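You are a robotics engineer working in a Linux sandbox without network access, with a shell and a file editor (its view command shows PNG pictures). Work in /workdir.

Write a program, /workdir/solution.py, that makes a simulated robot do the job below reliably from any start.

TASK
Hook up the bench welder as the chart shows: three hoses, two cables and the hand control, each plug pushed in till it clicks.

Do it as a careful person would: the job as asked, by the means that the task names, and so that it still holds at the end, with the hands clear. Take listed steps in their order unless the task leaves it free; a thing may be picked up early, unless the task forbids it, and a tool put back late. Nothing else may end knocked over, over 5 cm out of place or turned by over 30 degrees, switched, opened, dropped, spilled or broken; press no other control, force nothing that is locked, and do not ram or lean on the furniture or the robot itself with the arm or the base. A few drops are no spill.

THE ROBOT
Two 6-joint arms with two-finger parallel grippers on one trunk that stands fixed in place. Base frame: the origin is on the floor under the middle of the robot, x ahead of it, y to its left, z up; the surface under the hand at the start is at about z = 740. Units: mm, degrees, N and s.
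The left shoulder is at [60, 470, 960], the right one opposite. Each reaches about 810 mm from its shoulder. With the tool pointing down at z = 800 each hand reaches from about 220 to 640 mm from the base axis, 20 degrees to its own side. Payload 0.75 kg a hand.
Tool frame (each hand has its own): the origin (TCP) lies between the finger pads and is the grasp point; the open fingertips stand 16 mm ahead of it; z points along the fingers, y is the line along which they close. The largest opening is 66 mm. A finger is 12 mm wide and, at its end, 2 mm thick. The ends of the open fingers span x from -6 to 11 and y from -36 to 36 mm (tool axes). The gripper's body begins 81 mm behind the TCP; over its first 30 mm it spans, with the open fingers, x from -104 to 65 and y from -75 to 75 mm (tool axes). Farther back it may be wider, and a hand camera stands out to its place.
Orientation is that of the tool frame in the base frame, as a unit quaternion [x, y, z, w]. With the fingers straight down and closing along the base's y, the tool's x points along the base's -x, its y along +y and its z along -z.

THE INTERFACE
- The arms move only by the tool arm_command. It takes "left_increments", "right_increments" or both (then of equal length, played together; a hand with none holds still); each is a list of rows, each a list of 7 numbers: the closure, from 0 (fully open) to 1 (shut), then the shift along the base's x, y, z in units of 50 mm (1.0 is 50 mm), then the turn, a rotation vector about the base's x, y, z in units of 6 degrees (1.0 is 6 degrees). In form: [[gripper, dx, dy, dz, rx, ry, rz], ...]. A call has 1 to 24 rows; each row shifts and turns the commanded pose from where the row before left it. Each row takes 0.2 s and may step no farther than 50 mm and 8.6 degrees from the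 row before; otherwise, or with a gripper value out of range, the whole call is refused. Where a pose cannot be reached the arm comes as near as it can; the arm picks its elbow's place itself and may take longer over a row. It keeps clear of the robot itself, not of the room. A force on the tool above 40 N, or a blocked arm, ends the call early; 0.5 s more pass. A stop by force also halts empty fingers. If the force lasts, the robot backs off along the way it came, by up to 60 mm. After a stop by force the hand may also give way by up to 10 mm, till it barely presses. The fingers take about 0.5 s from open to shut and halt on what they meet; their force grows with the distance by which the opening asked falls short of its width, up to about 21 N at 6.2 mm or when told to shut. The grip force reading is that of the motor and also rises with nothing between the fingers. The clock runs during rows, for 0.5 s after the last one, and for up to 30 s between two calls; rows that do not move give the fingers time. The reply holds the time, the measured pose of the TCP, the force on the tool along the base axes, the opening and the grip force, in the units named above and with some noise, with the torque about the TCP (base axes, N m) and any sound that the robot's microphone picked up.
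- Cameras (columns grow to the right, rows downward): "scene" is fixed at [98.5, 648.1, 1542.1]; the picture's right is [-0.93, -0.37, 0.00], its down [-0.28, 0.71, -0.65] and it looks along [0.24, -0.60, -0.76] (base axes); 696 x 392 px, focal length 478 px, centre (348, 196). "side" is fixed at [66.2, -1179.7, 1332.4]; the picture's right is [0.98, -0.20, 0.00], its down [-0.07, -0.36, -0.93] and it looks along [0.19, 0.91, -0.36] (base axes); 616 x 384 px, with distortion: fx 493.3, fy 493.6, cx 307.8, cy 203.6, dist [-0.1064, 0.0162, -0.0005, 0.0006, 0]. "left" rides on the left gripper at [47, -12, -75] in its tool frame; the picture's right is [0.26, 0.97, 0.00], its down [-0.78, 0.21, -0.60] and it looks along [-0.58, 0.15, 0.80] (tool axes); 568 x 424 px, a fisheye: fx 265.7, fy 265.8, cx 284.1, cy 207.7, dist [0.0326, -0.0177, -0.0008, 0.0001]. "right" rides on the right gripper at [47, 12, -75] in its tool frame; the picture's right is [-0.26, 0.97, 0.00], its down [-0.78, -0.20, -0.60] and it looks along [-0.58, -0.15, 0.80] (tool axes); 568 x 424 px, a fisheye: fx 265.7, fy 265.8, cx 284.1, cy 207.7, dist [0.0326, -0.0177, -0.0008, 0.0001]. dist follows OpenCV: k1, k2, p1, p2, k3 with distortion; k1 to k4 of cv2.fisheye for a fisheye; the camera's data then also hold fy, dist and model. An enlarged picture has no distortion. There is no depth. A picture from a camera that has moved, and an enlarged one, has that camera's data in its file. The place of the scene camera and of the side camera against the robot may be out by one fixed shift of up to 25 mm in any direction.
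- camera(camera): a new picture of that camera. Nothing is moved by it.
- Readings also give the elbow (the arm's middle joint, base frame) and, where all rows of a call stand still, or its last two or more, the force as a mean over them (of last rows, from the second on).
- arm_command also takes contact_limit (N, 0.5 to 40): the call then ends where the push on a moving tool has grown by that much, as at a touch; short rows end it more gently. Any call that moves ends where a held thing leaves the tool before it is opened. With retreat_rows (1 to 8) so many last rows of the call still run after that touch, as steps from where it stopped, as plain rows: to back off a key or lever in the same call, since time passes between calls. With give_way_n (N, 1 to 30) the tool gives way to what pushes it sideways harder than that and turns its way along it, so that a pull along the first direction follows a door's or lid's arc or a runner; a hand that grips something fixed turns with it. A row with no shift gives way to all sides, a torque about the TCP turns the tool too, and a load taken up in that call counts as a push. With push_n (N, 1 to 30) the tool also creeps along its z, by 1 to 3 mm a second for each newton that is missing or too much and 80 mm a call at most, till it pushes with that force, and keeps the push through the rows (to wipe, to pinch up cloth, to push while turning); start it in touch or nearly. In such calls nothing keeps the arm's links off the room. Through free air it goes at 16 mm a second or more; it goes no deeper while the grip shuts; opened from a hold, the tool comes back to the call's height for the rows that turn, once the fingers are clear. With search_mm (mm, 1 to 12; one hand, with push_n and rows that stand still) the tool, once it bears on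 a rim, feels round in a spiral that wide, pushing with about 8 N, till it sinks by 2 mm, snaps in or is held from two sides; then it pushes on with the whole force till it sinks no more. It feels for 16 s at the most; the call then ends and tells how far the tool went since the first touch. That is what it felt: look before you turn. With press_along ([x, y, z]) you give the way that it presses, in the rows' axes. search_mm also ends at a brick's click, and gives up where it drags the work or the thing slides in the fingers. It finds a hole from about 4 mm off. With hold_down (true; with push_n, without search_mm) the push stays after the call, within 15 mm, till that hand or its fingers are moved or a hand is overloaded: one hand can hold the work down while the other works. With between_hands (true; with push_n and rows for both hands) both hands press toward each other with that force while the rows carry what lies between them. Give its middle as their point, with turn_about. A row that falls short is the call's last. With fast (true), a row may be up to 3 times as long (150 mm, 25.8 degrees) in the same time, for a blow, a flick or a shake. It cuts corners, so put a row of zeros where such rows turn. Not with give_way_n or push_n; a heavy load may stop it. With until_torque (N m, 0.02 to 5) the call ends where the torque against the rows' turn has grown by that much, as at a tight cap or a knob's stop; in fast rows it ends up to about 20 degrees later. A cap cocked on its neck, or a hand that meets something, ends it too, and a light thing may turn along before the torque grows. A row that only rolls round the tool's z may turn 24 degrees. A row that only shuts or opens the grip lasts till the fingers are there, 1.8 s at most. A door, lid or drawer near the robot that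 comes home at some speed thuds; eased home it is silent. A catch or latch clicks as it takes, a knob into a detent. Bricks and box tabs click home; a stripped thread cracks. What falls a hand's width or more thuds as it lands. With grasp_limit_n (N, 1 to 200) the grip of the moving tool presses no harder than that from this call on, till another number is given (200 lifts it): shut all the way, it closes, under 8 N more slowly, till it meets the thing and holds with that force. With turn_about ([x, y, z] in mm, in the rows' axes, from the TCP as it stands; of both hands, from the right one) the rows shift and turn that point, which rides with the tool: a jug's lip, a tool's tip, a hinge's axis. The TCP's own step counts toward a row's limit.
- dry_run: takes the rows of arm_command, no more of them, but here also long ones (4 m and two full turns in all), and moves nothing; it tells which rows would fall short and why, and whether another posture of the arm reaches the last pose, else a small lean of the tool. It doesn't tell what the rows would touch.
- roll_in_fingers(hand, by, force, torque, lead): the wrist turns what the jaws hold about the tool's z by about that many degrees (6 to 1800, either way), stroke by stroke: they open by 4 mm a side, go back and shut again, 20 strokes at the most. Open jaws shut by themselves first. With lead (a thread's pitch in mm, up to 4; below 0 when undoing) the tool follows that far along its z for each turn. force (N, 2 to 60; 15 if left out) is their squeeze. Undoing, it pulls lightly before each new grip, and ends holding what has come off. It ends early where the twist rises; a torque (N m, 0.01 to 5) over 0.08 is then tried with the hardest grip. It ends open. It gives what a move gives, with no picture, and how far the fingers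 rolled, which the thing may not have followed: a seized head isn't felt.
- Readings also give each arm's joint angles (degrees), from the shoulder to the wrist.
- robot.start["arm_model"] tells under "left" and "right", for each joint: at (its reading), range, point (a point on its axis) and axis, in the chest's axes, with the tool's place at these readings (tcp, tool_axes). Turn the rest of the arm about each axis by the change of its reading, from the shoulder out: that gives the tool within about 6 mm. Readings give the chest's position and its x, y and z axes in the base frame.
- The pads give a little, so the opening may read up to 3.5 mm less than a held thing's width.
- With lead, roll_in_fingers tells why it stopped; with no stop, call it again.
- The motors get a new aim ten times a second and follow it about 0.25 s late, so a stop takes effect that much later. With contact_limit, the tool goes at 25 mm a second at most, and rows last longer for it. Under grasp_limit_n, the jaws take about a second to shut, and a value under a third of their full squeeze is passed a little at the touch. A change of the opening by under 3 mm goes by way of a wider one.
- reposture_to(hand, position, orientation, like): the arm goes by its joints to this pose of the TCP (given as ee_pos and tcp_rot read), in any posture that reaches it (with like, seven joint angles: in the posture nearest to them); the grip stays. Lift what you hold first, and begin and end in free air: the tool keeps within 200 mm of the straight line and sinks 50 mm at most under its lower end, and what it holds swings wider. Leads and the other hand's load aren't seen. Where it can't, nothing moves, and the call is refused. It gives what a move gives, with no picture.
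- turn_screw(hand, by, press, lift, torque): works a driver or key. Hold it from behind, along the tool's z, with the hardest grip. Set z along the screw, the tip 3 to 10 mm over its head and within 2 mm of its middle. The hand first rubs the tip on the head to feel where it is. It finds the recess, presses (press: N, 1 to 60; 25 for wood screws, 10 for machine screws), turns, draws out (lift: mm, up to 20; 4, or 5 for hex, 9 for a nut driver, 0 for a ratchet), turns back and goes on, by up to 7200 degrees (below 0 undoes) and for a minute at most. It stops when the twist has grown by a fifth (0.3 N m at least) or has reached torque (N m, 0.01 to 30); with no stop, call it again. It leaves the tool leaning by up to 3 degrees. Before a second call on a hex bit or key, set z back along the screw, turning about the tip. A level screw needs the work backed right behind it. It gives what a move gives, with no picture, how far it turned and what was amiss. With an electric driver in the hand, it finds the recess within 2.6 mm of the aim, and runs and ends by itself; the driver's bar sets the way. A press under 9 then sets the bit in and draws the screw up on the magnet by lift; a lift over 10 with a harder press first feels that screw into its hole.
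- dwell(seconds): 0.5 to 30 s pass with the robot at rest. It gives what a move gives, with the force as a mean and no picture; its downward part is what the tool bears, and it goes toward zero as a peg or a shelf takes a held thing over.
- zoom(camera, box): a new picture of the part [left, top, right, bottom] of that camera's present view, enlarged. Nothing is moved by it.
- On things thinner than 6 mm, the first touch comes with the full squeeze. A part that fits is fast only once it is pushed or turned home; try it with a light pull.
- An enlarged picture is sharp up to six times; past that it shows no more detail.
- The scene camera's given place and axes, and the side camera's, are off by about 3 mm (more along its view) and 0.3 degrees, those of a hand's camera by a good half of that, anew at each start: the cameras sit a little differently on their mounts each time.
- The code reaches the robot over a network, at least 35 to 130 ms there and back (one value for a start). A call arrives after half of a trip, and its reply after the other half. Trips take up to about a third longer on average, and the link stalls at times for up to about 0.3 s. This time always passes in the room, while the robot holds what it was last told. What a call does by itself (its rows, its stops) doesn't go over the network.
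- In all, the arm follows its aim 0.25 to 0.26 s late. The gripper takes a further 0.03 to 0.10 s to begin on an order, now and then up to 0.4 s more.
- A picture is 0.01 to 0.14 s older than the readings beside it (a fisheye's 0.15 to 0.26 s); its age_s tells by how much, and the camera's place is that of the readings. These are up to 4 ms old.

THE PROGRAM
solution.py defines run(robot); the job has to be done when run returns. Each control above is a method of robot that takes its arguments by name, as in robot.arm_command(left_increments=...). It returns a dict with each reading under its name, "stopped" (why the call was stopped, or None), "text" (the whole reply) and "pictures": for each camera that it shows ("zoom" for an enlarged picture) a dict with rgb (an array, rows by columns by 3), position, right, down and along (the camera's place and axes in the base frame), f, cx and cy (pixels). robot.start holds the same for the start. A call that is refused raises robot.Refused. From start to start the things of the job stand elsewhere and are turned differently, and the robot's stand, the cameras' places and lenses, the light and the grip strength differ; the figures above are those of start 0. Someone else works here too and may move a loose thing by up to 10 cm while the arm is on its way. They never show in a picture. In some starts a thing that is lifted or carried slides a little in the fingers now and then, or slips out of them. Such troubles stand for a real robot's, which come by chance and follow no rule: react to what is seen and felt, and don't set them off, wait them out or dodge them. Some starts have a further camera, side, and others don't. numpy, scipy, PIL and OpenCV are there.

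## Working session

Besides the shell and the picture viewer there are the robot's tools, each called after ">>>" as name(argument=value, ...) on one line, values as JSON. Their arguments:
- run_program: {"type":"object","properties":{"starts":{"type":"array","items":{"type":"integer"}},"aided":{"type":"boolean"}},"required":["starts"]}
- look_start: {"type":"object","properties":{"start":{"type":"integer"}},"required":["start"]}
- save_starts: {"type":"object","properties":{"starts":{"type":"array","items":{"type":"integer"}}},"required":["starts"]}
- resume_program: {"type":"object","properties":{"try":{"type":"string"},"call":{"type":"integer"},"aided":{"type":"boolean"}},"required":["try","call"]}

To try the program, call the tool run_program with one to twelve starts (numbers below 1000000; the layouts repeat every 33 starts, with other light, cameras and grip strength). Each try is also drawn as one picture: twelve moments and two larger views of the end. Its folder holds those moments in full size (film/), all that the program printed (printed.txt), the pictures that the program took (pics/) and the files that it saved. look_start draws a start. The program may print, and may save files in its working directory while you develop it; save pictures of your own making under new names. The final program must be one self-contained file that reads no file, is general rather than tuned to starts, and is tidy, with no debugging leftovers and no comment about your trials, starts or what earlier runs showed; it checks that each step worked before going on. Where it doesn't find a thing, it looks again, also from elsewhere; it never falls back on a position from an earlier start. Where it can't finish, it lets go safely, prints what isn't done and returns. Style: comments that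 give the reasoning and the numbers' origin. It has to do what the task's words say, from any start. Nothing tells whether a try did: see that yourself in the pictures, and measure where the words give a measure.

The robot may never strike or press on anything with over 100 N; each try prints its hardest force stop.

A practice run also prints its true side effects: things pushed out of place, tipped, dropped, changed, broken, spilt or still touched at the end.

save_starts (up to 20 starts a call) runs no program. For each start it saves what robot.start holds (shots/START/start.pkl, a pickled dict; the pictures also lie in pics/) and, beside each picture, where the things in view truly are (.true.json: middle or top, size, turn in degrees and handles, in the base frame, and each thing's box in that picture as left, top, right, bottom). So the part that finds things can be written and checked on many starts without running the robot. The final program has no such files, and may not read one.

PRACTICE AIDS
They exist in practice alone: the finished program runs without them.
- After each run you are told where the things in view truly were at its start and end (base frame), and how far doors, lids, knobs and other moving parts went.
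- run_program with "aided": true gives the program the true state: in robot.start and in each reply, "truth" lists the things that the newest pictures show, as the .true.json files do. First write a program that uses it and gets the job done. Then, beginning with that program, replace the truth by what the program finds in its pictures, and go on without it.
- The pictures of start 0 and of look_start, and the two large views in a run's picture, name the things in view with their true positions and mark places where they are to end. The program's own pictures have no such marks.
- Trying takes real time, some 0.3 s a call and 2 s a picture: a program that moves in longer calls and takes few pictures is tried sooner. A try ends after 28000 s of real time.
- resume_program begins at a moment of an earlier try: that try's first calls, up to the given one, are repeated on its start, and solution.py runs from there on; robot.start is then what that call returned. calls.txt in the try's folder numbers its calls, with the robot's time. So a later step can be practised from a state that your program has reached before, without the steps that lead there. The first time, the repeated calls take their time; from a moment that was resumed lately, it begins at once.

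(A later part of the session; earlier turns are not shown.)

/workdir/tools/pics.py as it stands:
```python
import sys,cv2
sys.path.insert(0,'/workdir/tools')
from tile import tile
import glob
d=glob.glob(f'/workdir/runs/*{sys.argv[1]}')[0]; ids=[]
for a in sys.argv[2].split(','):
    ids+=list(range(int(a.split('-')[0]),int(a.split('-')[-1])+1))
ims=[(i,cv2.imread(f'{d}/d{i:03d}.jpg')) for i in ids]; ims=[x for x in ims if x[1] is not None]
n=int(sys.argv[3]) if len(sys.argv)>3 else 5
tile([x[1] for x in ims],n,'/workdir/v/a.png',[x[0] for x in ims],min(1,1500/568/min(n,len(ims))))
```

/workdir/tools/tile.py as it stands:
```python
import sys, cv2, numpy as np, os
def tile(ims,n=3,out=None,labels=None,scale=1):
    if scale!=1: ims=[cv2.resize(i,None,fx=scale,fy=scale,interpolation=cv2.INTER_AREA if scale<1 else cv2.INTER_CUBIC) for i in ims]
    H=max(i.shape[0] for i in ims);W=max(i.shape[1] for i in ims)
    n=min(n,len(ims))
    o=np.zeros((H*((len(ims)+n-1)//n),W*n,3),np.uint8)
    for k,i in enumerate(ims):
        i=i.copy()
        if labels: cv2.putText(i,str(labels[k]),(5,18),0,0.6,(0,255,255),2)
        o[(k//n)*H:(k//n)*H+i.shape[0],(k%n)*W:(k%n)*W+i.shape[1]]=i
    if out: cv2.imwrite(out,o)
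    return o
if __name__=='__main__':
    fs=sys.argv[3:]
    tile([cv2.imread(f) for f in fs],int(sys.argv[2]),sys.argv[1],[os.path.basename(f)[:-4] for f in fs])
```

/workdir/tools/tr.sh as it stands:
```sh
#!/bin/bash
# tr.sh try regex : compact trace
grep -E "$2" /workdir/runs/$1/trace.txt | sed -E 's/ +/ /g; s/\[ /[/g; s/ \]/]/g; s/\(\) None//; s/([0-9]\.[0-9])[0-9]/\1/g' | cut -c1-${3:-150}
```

>>> run_program(starts=[121,154,187,220,253,286,144,129,150,138])

```text
start 121: the program ran to its end; ended at 763 s after 434 calls; force stops 0; side effects: none; picture: runs/036_start121/film.png
truly, at the start (base frame, mm): blue hose middle [311.0, 319.0, 748.0]; blue plug middle [378.0, 394.0, 748.0], turned -81.0 degrees; blue plug middle [402.0, 279.0, 749.0], turned -74.0 degrees; red hose middle [325.0, 331.0, 746.0]; red plug middle [425.0, 463.0, 748.0], turned -90.0 degrees; red plug middle [459.0, 214.0, 748.0], turned -85.0 degrees; green hose middle [371.0, -19.0, 744.0]; green plug middle [431.0, 55.0, 747.0], turned -75.0 degrees; green plug middle [460.0, -54.0, 747.0], turned -75.0 degrees; black cable middle [259.0, 80.0, 744.0]; black plug middle [407.0, 152.0, 751.0], turned -108.0 degrees; black plug middle [334.0, -67.0, 751.0], turned -108.0 degrees; yellow cable middle [315.0, -331.0, 745.0]; yellow plug middle [348.0, -229.0, 751.0], turned -58.0 degrees; yellow plug middle [421.0, -346.0, 751.0], turned -58.0 degrees; grey lead middle [326.0, -138.0, 745.0]
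truly, at the end (base frame, mm): blue hose middle [415.0, 322.0, 788.0]; blue plug middle [483.0, 387.0, 795.0], turned -89.0 degrees; blue plug middle [507.0, 265.0, 795.0], turned -90.0 degrees; red hose middle [394.0, 325.0, 787.0]; red plug middle [483.0, 450.0, 795.0], turned -90.0 degrees; red plug middle [507.0, 205.0, 795.0], turned -89.0 degrees; green hose middle [435.0, 31.0, 790.0]; green plug middle [508.0, 85.0, 795.0], turned -90.0 degrees; green plug middle [517.0, -22.0, 795.0], turned -92.0 degrees; black cable middle [389.0, 34.0, 778.0]; black plug middle [502.0, 145.0, 795.0], turned -90.0 degrees; black plug middle [511.0, -80.0, 795.0], turned -92.0 degrees; yellow cable middle [423.0, -265.0, 788.0]; yellow plug middle [505.0, -196.0, 795.0], turned -92.0 degrees; yellow plug middle [503.0, -340.0, 795.0], turned -90.0 degrees; grey lead middle [386.0, -157.0, 768.0]
All eleven plugs have clicked and are still in.

start 154: the program ran to its end; ended at 871 s after 493 calls; force stops 0; side effects: none; picture: runs/036_start154/film.png
truly, at the start (base frame, mm): blue hose middle [311.0, 319.0, 748.0]; blue plug middle [378.0, 394.0, 748.0], turned -81.0 degrees; blue plug middle [402.0, 279.0, 749.0], turned -74.0 degrees; red hose middle [325.0, 331.0, 746.0]; red plug middle [425.0, 463.0, 748.0], turned -90.0 degrees; red plug middle [459.0, 214.0, 748.0], turned -85.0 degrees; green hose middle [371.0, -19.0, 744.0]; green plug middle [431.0, 55.0, 747.0], turned -75.0 degrees; green plug middle [460.0, -54.0, 747.0], turned -75.0 degrees; black cable middle [259.0, 80.0, 744.0]; black plug middle [407.0, 152.0, 751.0], turned -108.0 degrees; black plug middle [334.0, -67.0, 751.0], turned -108.0 degrees; yellow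 cable middle [315.0, -331.0, 745.0]; yellow plug middle [348.0, -229.0, 751.0], turned -58.0 degrees; yellow plug middle [421.0, -346.0, 751.0], turned -58.0 degrees; grey lead middle [326.0, -138.0, 745.0]
truly, at the end (base frame, mm): blue hose middle [415.0, 322.0, 789.0]; blue plug middle [484.0, 387.0, 795.0], turned -90.0 degrees; blue plug middle [507.0, 265.0, 795.0], turned -90.0 degrees; red hose middle [393.0, 329.0, 788.0]; red plug middle [483.0, 450.0, 795.0], turned -90.0 degrees; red plug middle [507.0, 205.0, 795.0], turned -89.0 degrees; green hose middle [435.0, 31.0, 791.0]; green plug middle [508.0, 85.0, 795.0], turned -90.0 degrees; green plug middle [518.0, -22.0, 795.0], turned -92.0 degrees; black cable middle [389.0, 34.0, 777.0]; black plug middle [503.0, 145.0, 795.0], turned -91.0 degrees; black plug middle [510.0, -80.0, 794.0], turned -92.0 degrees; yellow cable middle [423.0, -265.0, 788.0]; yellow plug middle [504.0, -196.0, 795.0], turned -92.0 degrees; yellow plug middle [503.0, -340.0, 795.0], turned -90.0 degrees; grey lead middle [387.0, -156.0, 768.0]
All eleven plugs have clicked and are still in.

start 187: the program ran to its end; ended at 774 s after 448 calls; force stops 0; side effects: none; picture: runs/036_start187/film.png
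truly, at the start (base frame, mm): blue hose middle [311.0, 319.0, 748.0]; blue plug middle [378.0, 394.0, 748.0], turned -81.0 degrees; blue plug middle [402.0, 279.0, 749.0], turned -74.0 degrees; red hose middle [326.0, 331.0, 746.0]; red plug middle [425.0, 463.0, 748.0], turned -90.0 degrees; red plug middle [459.0, 214.0, 748.0], turned -85.0 degrees; green hose middle [371.0, -20.0, 744.0]; green plug middle [431.0, 55.0, 747.0], turned -75.0 degrees; green plug middle [460.0, -55.0, 747.0], turned -75.0 degrees; black cable middle [259.0, 80.0, 744.0]; black plug middle [407.0, 152.0, 751.0], turned -108.0 degrees; black plug middle [334.0, -67.0, 751.0], turned -108.0 degrees; yellow cable middle [315.0, -331.0, 745.0]; yellow plug middle [348.0, -229.0, 751.0], turned -58.0 degrees; yellow plug middle [421.0, -346.0, 751.0], turned -58.0 degrees; grey lead middle [326.0, -139.0, 745.0]
truly, at the end (base frame, mm): blue hose middle [415.0, 324.0, 788.0]; blue plug middle [484.0, 387.0, 795.0], turned -90.0 degrees; blue plug middle [507.0, 265.0, 795.0], turned -90.0 degrees; red hose middle [393.0, 331.0, 788.0]; red plug middle [483.0, 449.0, 795.0], turned -90.0 degrees; red plug middle [507.0, 204.0, 795.0], turned -89.0 degrees; green hose middle [435.0, 31.0, 791.0]; green plug middle [507.0, 85.0, 795.0], turned -90.0 degrees; green plug middle [518.0, -22.0, 795.0], turned -92.0 degrees; black cable middle [389.0, 34.0, 778.0]; black plug middle [504.0, 145.0, 795.0], turned -90.0 degrees; black plug middle [510.0, -80.0, 794.0], turned -92.0 degrees; yellow cable middle [423.0, -266.0, 789.0]; yellow plug middle [505.0, -196.0, 795.0], turned -92.0 degrees; yellow plug middle [503.0, -340.0, 795.0], turned -90.0 degrees; grey lead middle [387.0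, -157.0, 768.0]
All eleven plugs have clicked and are still in.

start 220: the program ran to its end; ended at 751 s after 442 calls; force stops 0; side effects: none; picture: runs/036_start220/film.png
truly, at the start (base frame, mm): blue hose middle [311.0, 319.0, 748.0]; blue plug middle [378.0, 394.0, 748.0], turned -81.0 degrees; blue plug middle [402.0, 279.0, 749.0], turned -74.0 degrees; red hose middle [325.0, 331.0, 746.0]; red plug middle [425.0, 463.0, 748.0], turned -90.0 degrees; red plug middle [459.0, 214.0, 748.0], turned -85.0 degrees; green hose middle [371.0, -19.0, 744.0]; green plug middle [431.0, 55.0, 747.0], turned -75.0 degrees; green plug middle [460.0, -54.0, 747.0], turned -75.0 degrees; black cable middle [259.0, 80.0, 744.0]; black plug middle [407.0, 152.0, 751.0], turned -108.0 degrees; black plug middle [334.0, -67.0, 751.0], turned -108.0 degrees; yellow cable middle [315.0, -331.0, 745.0]; yellow plug middle [348.0, -229.0, 751.0], turned -58.0 degrees; yellow plug middle [421.0, -346.0, 751.0], turned -58.0 degrees; grey lead middle [326.0, -138.0, 745.0]
truly, at the end (base frame, mm): blue hose middle [415.0, 322.0, 789.0]; blue plug middle [483.0, 387.0, 795.0], turned -90.0 degrees; blue plug middle [507.0, 265.0, 795.0], turned -90.0 degrees; red hose middle [393.0, 331.0, 789.0]; red plug middle [483.0, 449.0, 795.0], turned -90.0 degrees; red plug middle [507.0, 205.0, 795.0], turned -89.0 degrees; green hose middle [435.0, 31.0, 790.0]; green plug middle [508.0, 85.0, 795.0], turned -90.0 degrees; green plug middle [518.0, -22.0, 795.0], turned -92.0 degrees; black cable middle [389.0, 34.0, 777.0]; black plug middle [503.0, 145.0, 795.0], turned -90.0 degrees; black plug middle [510.0, -80.0, 794.0], turned -92.0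 degrees; yellow cable middle [424.0, -265.0, 788.0]; yellow plug middle [505.0, -196.0, 795.0], turned -92.0 degrees; yellow plug middle [503.0, -340.0, 795.0], turned -90.0 degrees; grey lead middle [387.0, -157.0, 768.0]
All eleven plugs have clicked and are still in.

start 253: the program ran to its end; ended at 742 s after 426 calls; force stops 0; side effects: none; picture: runs/036_start253/film.png
truly, at the start (base frame, mm): blue hose middle [311.0, 319.0, 748.0]; blue plug middle [378.0, 394.0, 748.0], turned -81.0 degrees; blue plug middle [402.0, 279.0, 749.0], turned -74.0 degrees; red hose middle [325.0, 331.0, 746.0]; red plug middle [425.0, 463.0, 748.0], turned -90.0 degrees; red plug middle [459.0, 214.0, 748.0], turned -85.0 degrees; green hose middle [371.0, -19.0, 744.0]; green plug middle [431.0, 55.0, 747.0], turned -75.0 degrees; green plug middle [460.0, -54.0, 747.0], turned -75.0 degrees; black cable middle [259.0, 80.0, 744.0]; black plug middle [407.0, 152.0, 751.0], turned -108.0 degrees; black plug middle [334.0, -67.0, 751.0], turned -108.0 degrees; yellow cable middle [315.0, -331.0, 745.0]; yellow plug middle [348.0, -229.0, 751.0], turned -58.0 degrees; yellow plug middle [421.0, -346.0, 751.0], turned -58.0 degrees; grey lead middle [326.0, -138.0, 745.0]
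truly, at the end (base frame, mm): blue hose middle [415.0, 323.0, 788.0]; blue plug middle [484.0, 387.0, 795.0], turned -90.0 degrees; blue plug middle [507.0, 265.0, 795.0], turned -90.0 degrees; red hose middle [392.0, 334.0, 789.0]; red plug middle [482.0, 450.0, 795.0], turned -91.0 degrees; red plug middle [507.0, 205.0, 795.0], turned -90.0 degrees; green hose middle [435.0, 31.0, 791.0]; green plug middle [508.0, 85.0, 795.0], turned -90.0 degrees; green plug middle [518.0, -22.0, 795.0], turned -92.0 degrees; black cable middle [389.0, 34.0, 777.0]; black plug middle [503.0, 145.0, 795.0], turned -90.0 degrees; black plug middle [509.0, -80.0, 794.0], turned -92.0 degrees; yellow cable middle [423.0, -265.0, 788.0]; yellow plug middle [504.0, -196.0, 795.0], turned -92.0 degrees; yellow plug middle [503.0, -340.0, 795.0], turned -90.0 degrees; grey lead middle [385.0, -157.0, 768.0]
All eleven plugs have clicked and are still in.

start 286: the program ran to its end; ended at 738 s after 424 calls; force stops 0; side effects: none; picture: runs/036_start286/film.png
truly, at the start (base frame, mm): blue hose middle [311.0, 319.0, 748.0]; blue plug middle [378.0, 394.0, 748.0], turned -81.0 degrees; blue plug middle [402.0, 279.0, 749.0], turned -74.0 degrees; red hose middle [326.0, 331.0, 746.0]; red plug middle [425.0, 463.0, 748.0], turned -90.0 degrees; red plug middle [459.0, 214.0, 748.0], turned -85.0 degrees; green hose middle [371.0, -20.0, 744.0]; green plug middle [431.0, 55.0, 747.0], turned -75.0 degrees; green plug middle [460.0, -55.0, 747.0], turned -75.0 degrees; black cable middle [259.0, 80.0, 744.0]; black plug middle [407.0, 152.0, 751.0], turned -108.0 degrees; black plug middle [334.0, -67.0, 751.0], turned -108.0 degrees; yellow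 cable middle [315.0, -331.0, 745.0]; yellow plug middle [348.0, -229.0, 751.0], turned -58.0 degrees; yellow plug middle [421.0, -346.0, 751.0], turned -58.0 degrees; grey lead middle [326.0, -139.0, 745.0]
truly, at the end (base frame, mm): blue hose middle [414.0, 324.0, 789.0]; blue plug middle [483.0, 387.0, 795.0], turned -90.0 degrees; blue plug middle [506.0, 265.0, 795.0], turned -91.0 degrees; red hose middle [392.0, 335.0, 790.0]; red plug middle [483.0, 449.0, 795.0], turned -91.0 degrees; red plug middle [508.0, 205.0, 795.0], turned -90.0 degrees; green hose middle [435.0, 31.0, 791.0]; green plug middle [509.0, 85.0, 795.0], turned -90.0 degrees; green plug middle [518.0, -22.0, 795.0], turned -92.0 degrees; black cable middle [389.0, 34.0, 778.0]; black plug middle [503.0, 145.0, 795.0], turned -90.0 degrees; black plug middle [511.0, -80.0, 795.0], turned -92.0 degrees; yellow cable middle [424.0, -265.0, 788.0]; yellow plug middle [505.0, -196.0, 795.0], turned -92.0 degrees; yellow plug middle [503.0, -340.0, 795.0], turned -90.0 degrees; grey lead middle [386.0, -157.0, 768.0]
All eleven plugs have clicked and are still in.

start 144: the program ran to its end; ended at 929 s after 510 calls; force stops 0; side effects: none; picture: runs/036_start144/film.png
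truly, at the start (base frame, mm): blue hose middle [290.0, 357.0, 748.0]; blue plug middle [365.0, 423.0, 748.0], turned -87.0 degrees; blue plug middle [376.0, 313.0, 749.0], turned -77.0 degrees; red hose middle [300.0, 369.0, 747.0]; red plug middle [403.0, 497.0, 748.0], turned -92.0 degrees; red plug middle [428.0, 247.0, 748.0], turned -86.0 degrees; green hose middle [338.0, 68.0, 744.0]; green plug middle [403.0, 139.0, 747.0], turned -79.0 degrees; green plug middle [424.0, 28.0, 747.0], turned -79.0 degrees; black cable middle [243.0, 85.0, 744.0]; black plug middle [369.0, 191.0, 751.0], turned -94.0 degrees; black plug middle [351.0, -40.0, 751.0], turned -94.0 degrees; yellow cable middle [258.0, -258.0, 746.0]; yellow plug middle [293.0, -186.0, 751.0], turned -68.0 degrees; yellow plug middle [346.0, -312.0, 751.0], turned -67.0 degrees; grey lead middle [257.0, -111.0, 745.0]
truly, at the end (base frame, mm): blue hose middle [372.0, 379.0, 786.0]; blue plug middle [445.0, 448.0, 795.0], turned -90.0 degrees; blue plug middle [457.0, 315.0, 795.0], turned -90.0 degrees; red hose middle [361.0, 377.0, 776.0]; red plug middle [445.0, 510.0, 795.0], turned -91.0 degrees; red plug middle [453.0, 173.0, 748.0], turned -148.0 degrees; green hose middle [380.0, 79.0, 791.0]; green plug middle [457.0, 135.0, 795.0], turned -90.0 degrees; green plug middle [458.0, 22.0, 795.0], turned -90.0 degrees; black cable middle [336.0, 81.0, 778.0]; black plug middle [452.0, 195.0, 795.0], turned -90.0 degrees; black plug middle [453.0, -36.0, 795.0], turned -90.0 degrees; yellow cable middle [392.0, -205.0, 792.0]; yellow plug middle [453.0, -152.0, 795.0], turned -90.0 degrees; yellow plug middle [452.0, -290.0, 795.0], turned -90.0 degrees; grey lead middle [336.0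, -124.0, 768.0]
Not done: the red plug is not in the torch block's HOT socket: the plug lies out of reach.

start 129: the program ran to its end; ended at 755 s after 434 calls; force stops 0; side effects: none; picture: runs/036_start129/film.png
truly, at the start (base frame, mm): blue hose middle [429.0, 251.0, 744.0]; blue plug middle [459.0, 350.0, 748.0], turned -56.0 degrees; blue plug middle [531.0, 242.0, 748.0], turned -56.0 degrees; red hose middle [303.0, 275.0, 744.0]; red plug middle [413.0, 408.0, 748.0], turned -86.0 degrees; red plug middle [429.0, 156.0, 748.0], turned -86.0 degrees; green hose middle [377.0, -36.0, 744.0]; green plug middle [448.0, 29.0, 747.0], turned -84.0 degrees; green plug middle [460.0, -83.0, 747.0], turned -84.0 degrees; black cable middle [335.0, 2.0, 744.0]; black plug middle [472.0, 92.0, 751.0], turned -101.0 degrees; black plug middle [428.0, -134.0, 751.0], turned -101.0 degrees; yellow cable middle [334.0, -344.0, 745.0]; yellow plug middle [364.0, -250.0, 751.0], turned -63.0 degrees; yellow plug middle [426.0, -373.0, 751.0], turned -63.0 degrees; grey lead middle [323.0, -248.0, 745.0]
truly, at the end (base frame, mm): blue hose middle [469.0, 270.0, 791.0]; blue plug middle [543.0, 337.0, 795.0], turned -83.0 degrees; blue plug middle [557.0, 215.0, 795.0], turned -90.0 degrees; red hose middle [428.0, 269.0, 771.0]; red plug middle [534.0, 398.0, 795.0], turned -83.0 degrees; red plug middle [557.0, 155.0, 795.0], turned -91.0 degrees; green hose middle [464.0, -16.0, 790.0]; green plug middle [558.0, 35.0, 795.0], turned -90.0 degrees; green plug middle [521.0, -81.0, 795.0], turned -90.0 degrees; black cable middle [419.0, -15.0, 779.0]; black plug middle [553.0, 95.0, 795.0], turned -91.0 degrees; black plug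 middle [515.0, -139.0, 794.0], turned -90.0 degrees; yellow cable middle [465.0, -325.0, 789.0]; yellow plug middle [516.0, -255.0, 795.0], turned -90.0 degrees; yellow plug middle [553.0, -390.0, 795.0], turned -90.0 degrees; grey lead middle [406.0, -241.0, 768.0]
All eleven plugs have clicked and are still in.

start 150: the program ran to its end; ended at 747 s after 453 calls; force stops 0; side effects: none; picture: runs/036_start150/film.png
truly, at the start (base frame, mm): blue hose middle [364.0, 356.0, 744.0]; blue plug middle [467.0, 363.0, 748.0], turned -126.0 degrees; blue plug middle [391.0, 257.0, 748.0], turned -126.0 degrees; red hose middle [310.0, 298.0, 744.0]; red plug middle [364.0, 462.0, 748.0], turned -65.0 degrees; red plug middle [470.0, 234.0, 748.0], turned -65.0 degrees; green hose middle [313.0, 43.0, 744.0]; green plug middle [396.0, 91.0, 747.0], turned -96.0 degrees; green plug middle [384.0, -21.0, 747.0], turned -96.0 degrees; black cable middle [286.0, 37.0, 744.0]; black plug middle [413.0, 142.0, 751.0], turned -95.0 degrees; black plug middle [393.0, -88.0, 751.0], turned -95.0 degrees; yellow cable middle [288.0, -266.0, 745.0]; yellow plug middle [372.0, -224.0, 751.0], turned -97.0 degrees; yellow plug middle [355.0, -361.0, 751.0], turned -98.0 degrees; grey lead middle [268.0, -205.0, 745.0]
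truly, at the end (base frame, mm): blue hose middle [429.0, 330.0, 791.0]; blue plug middle [510.0, 396.0, 795.0], turned -87.0 degrees; blue plug middle [507.0, 265.0, 795.0], turned -90.0 degrees; red hose middle [392.0, 330.0, 772.0]; red plug middle [507.0, 458.0, 795.0], turned -87.0 degrees; red plug middle [508.0, 205.0, 795.0], turned -90.0 degrees; green hose middle [417.0, 35.0, 791.0]; green plug middle [508.0, 85.0, 795.0], turned -90.0 degrees; green plug middle [480.0, -29.0, 795.0], turned -94.0 degrees; black cable middle [371.0, 38.0, 779.0]; black plug middle [503.0, 145.0, 795.0], turned -90.0 degrees; black plug middle [471.0, -87.0, 795.0], turned -94.0 degrees; yellow cable middle [405.0, -261.0, 788.0]; yellow plug middle [463.0, -203.0, 795.0], turned -93.0 degrees; yellow plug middle [502.0, -340.0, 795.0], turned -91.0 degrees; grey lead middle [358.0, -187.0, 768.0]
All eleven plugs have clicked and are still in.

start 138: the program ran to its end; ended at 725 s after 411 calls; force stops 0; side effects: none; picture: runs/036_start138/film.png
truly, at the start (base frame, mm): blue hose middle [281.0, 292.0, 744.0]; blue plug middle [338.0, 378.0, 748.0], turned -73.0 degrees; blue plug middle [377.0, 254.0, 748.0], turned -73.0 degrees; red hose middle [280.0, 326.0, 744.0]; red plug middle [386.0, 462.0, 748.0], turned -85.0 degrees; red plug middle [409.0, 211.0, 748.0], turned -85.0 degrees; green hose middle [338.0, 72.0, 744.0]; green plug middle [428.0, 104.0, 747.0], turned -106.0 degrees; green plug middle [397.0, -4.0, 747.0], turned -106.0 degrees; black cable middle [337.0, 55.0, 744.0]; black plug middle [457.0, 168.0, 751.0], turned -91.0 degrees; black plug middle [452.0, -63.0, 751.0], turned -91.0 degrees; yellow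 cable middle [300.0, -203.0, 747.0]; yellow plug middle [361.0, -112.0, 751.0], turned -88.0 degrees; yellow plug middle [366.0, -250.0, 751.0], turned -88.0 degrees; grey lead middle [329.0, -161.0, 745.0]
truly, at the end (base frame, mm): blue hose middle [469.0, 322.0, 791.0]; blue plug middle [584.0, 371.0, 795.0], turned -70.0 degrees; blue plug middle [507.0, 265.0, 795.0], turned -89.0 degrees; red hose middle [415.0, 314.0, 770.0]; red plug middle [561.0, 429.0, 795.0], turned -70.0 degrees; red plug middle [507.0, 205.0, 795.0], turned -90.0 degrees; green hose middle [433.0, 29.0, 790.0]; green plug middle [508.0, 85.0, 795.0], turned -90.0 degrees; green plug middle [513.0, -31.0, 795.0], turned -96.0 degrees; black cable middle [386.0, 34.0, 778.0]; black plug middle [504.0, 145.0, 795.0], turned -90.0 degrees; black plug middle [502.0, -88.0, 795.0], turned -96.0 degrees; yellow cable middle [432.0, -287.0, 789.0]; yellow plug middle [489.0, -203.0, 795.0], turned -96.0 degrees; yellow plug middle [503.0, -340.0, 795.0], turned -91.0 degrees; grey lead middle [376.0, -167.0, 768.0]
All eleven plugs have clicked and are still in.
```

```bash
cd /workdir; for s in 121 154 187 220 253 286 129 150 138; do echo == $s; tools/tr.sh 036_start$s 'SETBACK|OVER|EVENT.*(pop|thud|stopped)' 130; done; echo; tools/tr.sh 036_start144 '=====|SETBACK|OVER|close|plan|lay down|plug red|fits' 130 | head -50
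```

```text
== 121
c99 p26 SETBACK the plug was not found
== 154
c100 p26 SETBACK the plug was not found
c165 p47 SETBACK the plug was not found
c191 p59 SETBACK the plug lies out of reach
== 187
c98 p26 SETBACK the plug was not found
== 220
c97 p26 SETBACK the plug was not found
c355 p80 EVENT None stopped in row 2 (right hand): the held thing left the tool; the commanded pose is now the measured one
c355 p80 SETBACK the arm was stopped
== 253
c99 p26 SETBACK the plug was not found
== 286
c97 p26 SETBACK the plug was not found
== 129
c255 p55 EVENT snap stopped in row 5 (right hand): the arm was blocked; the commanded pose is now the measured one
== 150
c35 p13 OVER red HOT [488.0 235.9 745.5] 247.2 -1.0
c332 p69 EVENT None stopped in row 1 (right hand): the held thing left the tool; the commanded pose is now the measured one
c332 p69 SETBACK the arm was stopped
== 138
c74 p21 SETBACK the fingers came down on something

c29 p11 ===== blue SUPPLY try 0 [447.3 449.2 795.]
c35 p13 plug red 0 [407.8 499.5 745.4] -2.1 0.6 score 1.3 support 0.6 merit 0.2 lead aslant
c35 p13 plug red 0 [406.8 500.8 746.3] -3.0 1.1 score 1.2 support 0.4 merit 0.0 lead aslant
c35 p13 plug red 0 [432.7 250.2 746.6] 4.5 1.1 score 1.1 support 0.5 merit 0.1 lead aslant
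c35 p13 plan 0.0 left 0
c38 p14 close blue [366.8 424.6 747.7] 3.5 -0.2 support 0.8
c46 p15 fits [20.1 0.2 -10.2] [57.3 0.1 0.3] 0.7 [20.2 0.2 -10.2] [57.3 0.1 0.3] 0.7
c49 p16 fits [20.2 0.2 -10.2] [57.3 0.0 0.3] 0.7 [20.3 0.2 -10.2] [57.3 0.0 0.3] 0.7
c63 p17 ===== blue COLD try 0 [460.6 316.8 795.]
c65 p18 plug red 0 [431.9 241.3 746.2] -16.2 0.5 score 1.1 support 0.6 merit 0.2 lead aslant
c65 p18 plug red 0 [440.0 512.0 747.8] -62.0 1.8 score 0.7 support 0.3 merit -0.3 lead aslant
c65 p18 plan 0.0 left 0
c68 p19 close blue [386.2 307.1 748.2] -17.3 -12.5 support 0.7
c76 p20 fits [23.3 0.2 -12.8] [57.1 -0.2 -3.9] 0.7 [23.3 0.2 -12.8] [57.1 -0.2 -3.9] 0.7
c79 p21 fits [23.2 0.1 -12.7] [57.1 -0.4 -3.7] 0.7 [23.3 0.1 -12.7] [57.1 -0.3 -3.8] 0.7
c92 p22 ===== red RETURN try 0 [447.8 511.2 795.]
c94 p23 plug red 13 [442.1 514.3 747.5] -16.4 -11.6 score 0.7 support 0.6 merit -0.1 lead aslant
c97 p24 plug red 0 [448.8 184.2 747.7] -33.1 2.5 score 0.8 support 0.6 merit -0.0 aslant
c97 p24 plug red 13 [438.4 188.3 752.7] -30.3 -1.5 score 0.8 support 0.5 merit -0.2 aslant
c97 p24 plug red 13 [440.0 508.1 748.4] 34.9 -19.8 score 0.7 support 0.3 merit -0.5 lead aslant
c97 p24 plug red 26 [423.0 195.8 751.2] -22.1 -23.4 score 0.9 support 0.4 merit -0.2 lead 
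c100 p25 plug red 13 [438.9 514.2 749.4] -16.1 -12.0 score 0.7 support 0.6 merit -0.2 lead aslant
c102 p26 plug red 13 [438.9 513.8 749.0] -16.3 -12.1 score 0.8 support 0.5 merit -0.2 lead aslant
c111 p30 plug red 26 [431.9 512.4 750.3] -12.3 -17.6 score 0.8 support 0.5 merit -0.3 lead aslant
c119 p33 plug red 0 [436.0 512.6 748.7] -66.9 4.6 score 0.8 support 0.3 merit -0.3 lead aslant
c119 p33 plug red 13 [438.3 515.0 747.0] -17.7 -15.8 score 0.7 support 0.4 merit -0.4 lead aslant
c121 p34 plug red 0 [436.0 512.4 749.6] -63.8 5.4 score 0.8 support 0.3 merit -0.3 lead aslant
c121 p34 plug red 13 [440.7 518.9 745.2] -16.4 -15.3 score 0.7 support 0.4 merit -0.4 lead aslant
c121 p34 plan 0.0 left 0
c124 p35 close red [437.5 513.8 747.8] -15.4 -15.2 support 0.7
c132 p36 fits [26.2 0.7 -19.7] [55.1 -1.4 -15.6] 0.5 [25.9 1.4 -21.0] [54.4 -0.4 -17.8] 0.5
c135 p37 fits [26. 0.7 -19.8] [55.0 -1.5 -15.8] 0.5 [28.3 0.7 -20.6] [55.1 -1.4 -15.6] 0.5
c144 p37 SETBACK the plug did not click
c146 p37 lay down [437.5 513.8 747.8] [392.8 554.2 747.8] [81.6 82.2 83.6]
c151 p37 ===== red HOT try 0 [461.0 256.8 795.]
c154 p38 plug red 0 [450.1 174.6 747.7] -47.5 1.8 score 0.7 support 0.6 merit -0.1 aslant
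c157 p39 plug red 0 [433.7 590.7 745.6] 30.1 1.5 score 1.2 support 0.6 merit 0.2 lead aslant
c162 p41 plug red 0 [449.1 175.1 748.0] -47.2 1.2 score 0.7 support 0.6 merit -0.1 aslant
c164 p42 plug red 0 [433.1 593.2 745.6] 29.2 0.3 score 0.9 support 0.4 merit -0.1 lead aslant
c164 p42 plug red 13 [426.4 599.4 748.2] 60.5 -15.6 score 0.7 support 0.3 merit -0.5 aslant
c164 p42 SETBACK the plug was not found
c164 p42 ===== red RETURN try 1 [447.8 511.2 795.]
c168 p44 plug red 0 [432.1 590.0 746.2] 30.0 0.3 score 1.3 support 0.7 merit 0.3 lead aslant
c170 p45 plug red 0 [452.2 174.5 746.1] -47.2 0.6 score 1.5 support 0.6 merit 0.2 lead aslant
c170 p45 plan 0.0 left 0
c173 p46 close red [430.3 589.0 747.9] 30.1 -0.2 support 0.7
c181 p47 fits [25.6 0.2 -11.0] [57.3 -0.1 -0.1] 0.7 [25.6 0.2 -11.0] [57.3 -0.1 -0.1] 0.7
c184 p48 fits [25.8 0.1 -11.0] [57.3 -0.2 -0.0] 0.7 [25.9 0.1 -11.0] [57.3 -0.3 0.0] 0.7
c197 p49 ===== red HOT try 1 [461.0 256.8 795.]
c201 p51 plug red 0 [451.5 164.5 747.6] -60.4 1.6 score 1.5 support 0.6 merit 0.2 lead aslant
```

```bash
cd /workdir; tools/tr.sh 036_start144 '^c1(3[2-9]|4[0-6]) ' 130;  tools/tr.sh 036_start144 '===== red|SETBACK|plan inf' 130 | tail -n +7 | head -12; tools/tr.sh 036_start154 '^c1(6[5-9]|[7-9][0-9]) |^c2[0-2][0-9] ' 130 | grep -v 'push\|enter'; python3 tools/pics.py 036_start144 18,23,24,35,36,37,38,39,45,51 4;  python3 tools/pics.py 036_start154 37,59 4 >/dev/null; cp v/a.png v/b.png; python3 tools/pics.py 036_start144 18,23,24,35,36,37,38,39,45,51 4
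```

```text
c132 p36 fits [26.2 0.7 -19.7] [55.1 -1.4 -15.6] 0.5 [25.9 1.4 -21.0] [54.4 -0.4 -17.8] 0.5
c132 p36 ring [0.3 -0.1 -0.5] 0.2 tip [-13.5 -3.9 -12.8]
c135 p37 fits [26. 0.7 -19.8] [55.0 -1.5 -15.8] 0.5 [28.3 0.7 -20.6] [55.1 -1.4 -15.6] 0.5
c135 p37 ring [-0.1 -0.4 -0.2] 0.3 tip [-11.2 0.5 0.8]
c138 p37 enter 0 0 [-3.6 -0.3 -0.0] [5.7 -0.7 0.0] [-4.9 0.9 -8.2]
c139 p37 push 4 [0. 0.] [-9.0 0.6 -0.8] [-10.5 0.3 -5.3]
c140 p37 push 9 [0. 0.0] [-5.6 1. -1.6] [-7.1 1.5 3.5]
c141 p37 push 14 [-0.6 2.7] [-0.5 0.3 0.5] [-13.7 1.0 -13.9]
c142 p37 push 18 [-0.6 2.7] [1.2 0.3 0.1] [-19.8 2.1 -11.7]
c143 p37 push 21 [-0.6 2.7] [1.4 0.3 0.4] [-8.3 1.8 -14.5]
c144 p37 push 24 [-0.6 2.7] [1.7 0.2 1.3] [-12.8 1.7 -13.2]
c144 p37 SETBACK the plug did not click
c146 p37 lay down [437.5 513.8 747.8] [392.8 554.2 747.8] [81.6 82.2 83.6]
c201 p51 plan inf left -32
c201 p51 SETBACK the plug lies out of reach
c201 p51 ===== red HOT try 2 [461.0 256.8 795.]
c205 p53 plan inf left -32
c205 p53 SETBACK the plug lies out of reach
c205 p53 ===== red HOT try 3 [461.0 256.8 795.]
c209 p55 plan inf left -32
c209 p55 SETBACK the plug lies out of reach
c437 p103 ===== red HOT try 4 [461.0 256.8 795.]
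c441 p105 plan inf left -32
c441 p105 SETBACK the plug lies out of reach
c441 p105 ===== red HOT try 5 [461.0 256.8 795.]
c165 p47 SETBACK the plug was not found
c165 p47 ===== red RETURN try 2 [489.0 450.6 795.]
c167 p48 inspect red RETURN [-6.0 0.1 -1.6] 0.1 hole [-0.0 -0.6 1.3] empty True OPEN
c175 p52 plug red 13 [496.8 481.6 742.4] -3.7 -12.5 score 0.8 support 0.5 merit -0.3 lead aslant
c186 p57 plug red 0 [489.2 488.6 750.1] 54.5 8.8 score 0.9 support 0.3 merit -0.2 aslant
c186 p57 plug red 13 [486.9 482.5 748.4] -0.1 -13.3 score 1.1 support 0.5 merit 0.0 aslant
c186 p57 plug red 26 [478.9 488.8 752.5] -35.7 -22.6 score 1.1 support 0.4 merit -0.0 lead 
c191 p59 plan inf left -32
c191 p59 SETBACK the plug lies out of reach
c191 p59 ===== red RETURN try 3 [489.0 450.6 795.]
c193 p60 inspect red RETURN [-7.3 0.2 -0.9] 0.1 hole [-0.1 -0.5 1.0] empty True OPEN
c195 p61 plug red 0 [483.7 484.0 744.6] -2.9 -12.4 score 0.7 support 0.5 merit -0.1 lead aslant
c195 p61 plug red 13 [481.9 483.5 745.8] -3.2 -13.2 score 0.9 support 0.6 merit -0.0 lead aslant
c195 p61 plug red 26 [473.9 482.5 751.6] -2.9 -15.1 score 0.7 support 0.6 merit -0.2 lead aslant
c218 p71 plan 0.0 left 0
c221 p72 close red [478.5 482.2 749.3] -3.1 -15.4 support 0.7
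c224 p72 touch [2.0 -0.1 -1.5] [-3.6 0.6 5.9]
c226 p72 shut [3.2 0.1 -0.6] [-1.2 0.1 -0.0] 14.5 [24.3 -0. -18.3]
c229 p73 fits [25.0 1.6 -18.3] [55.6 -0.4 -13.7] 0.7 [29.0 2.3 -19.8] [55.0 2.1 -15.8] 0.6
c229 p73 ring [0.9 0.2 1.0] 0.2 tip [-15.3 -8.8 -10.5]
```

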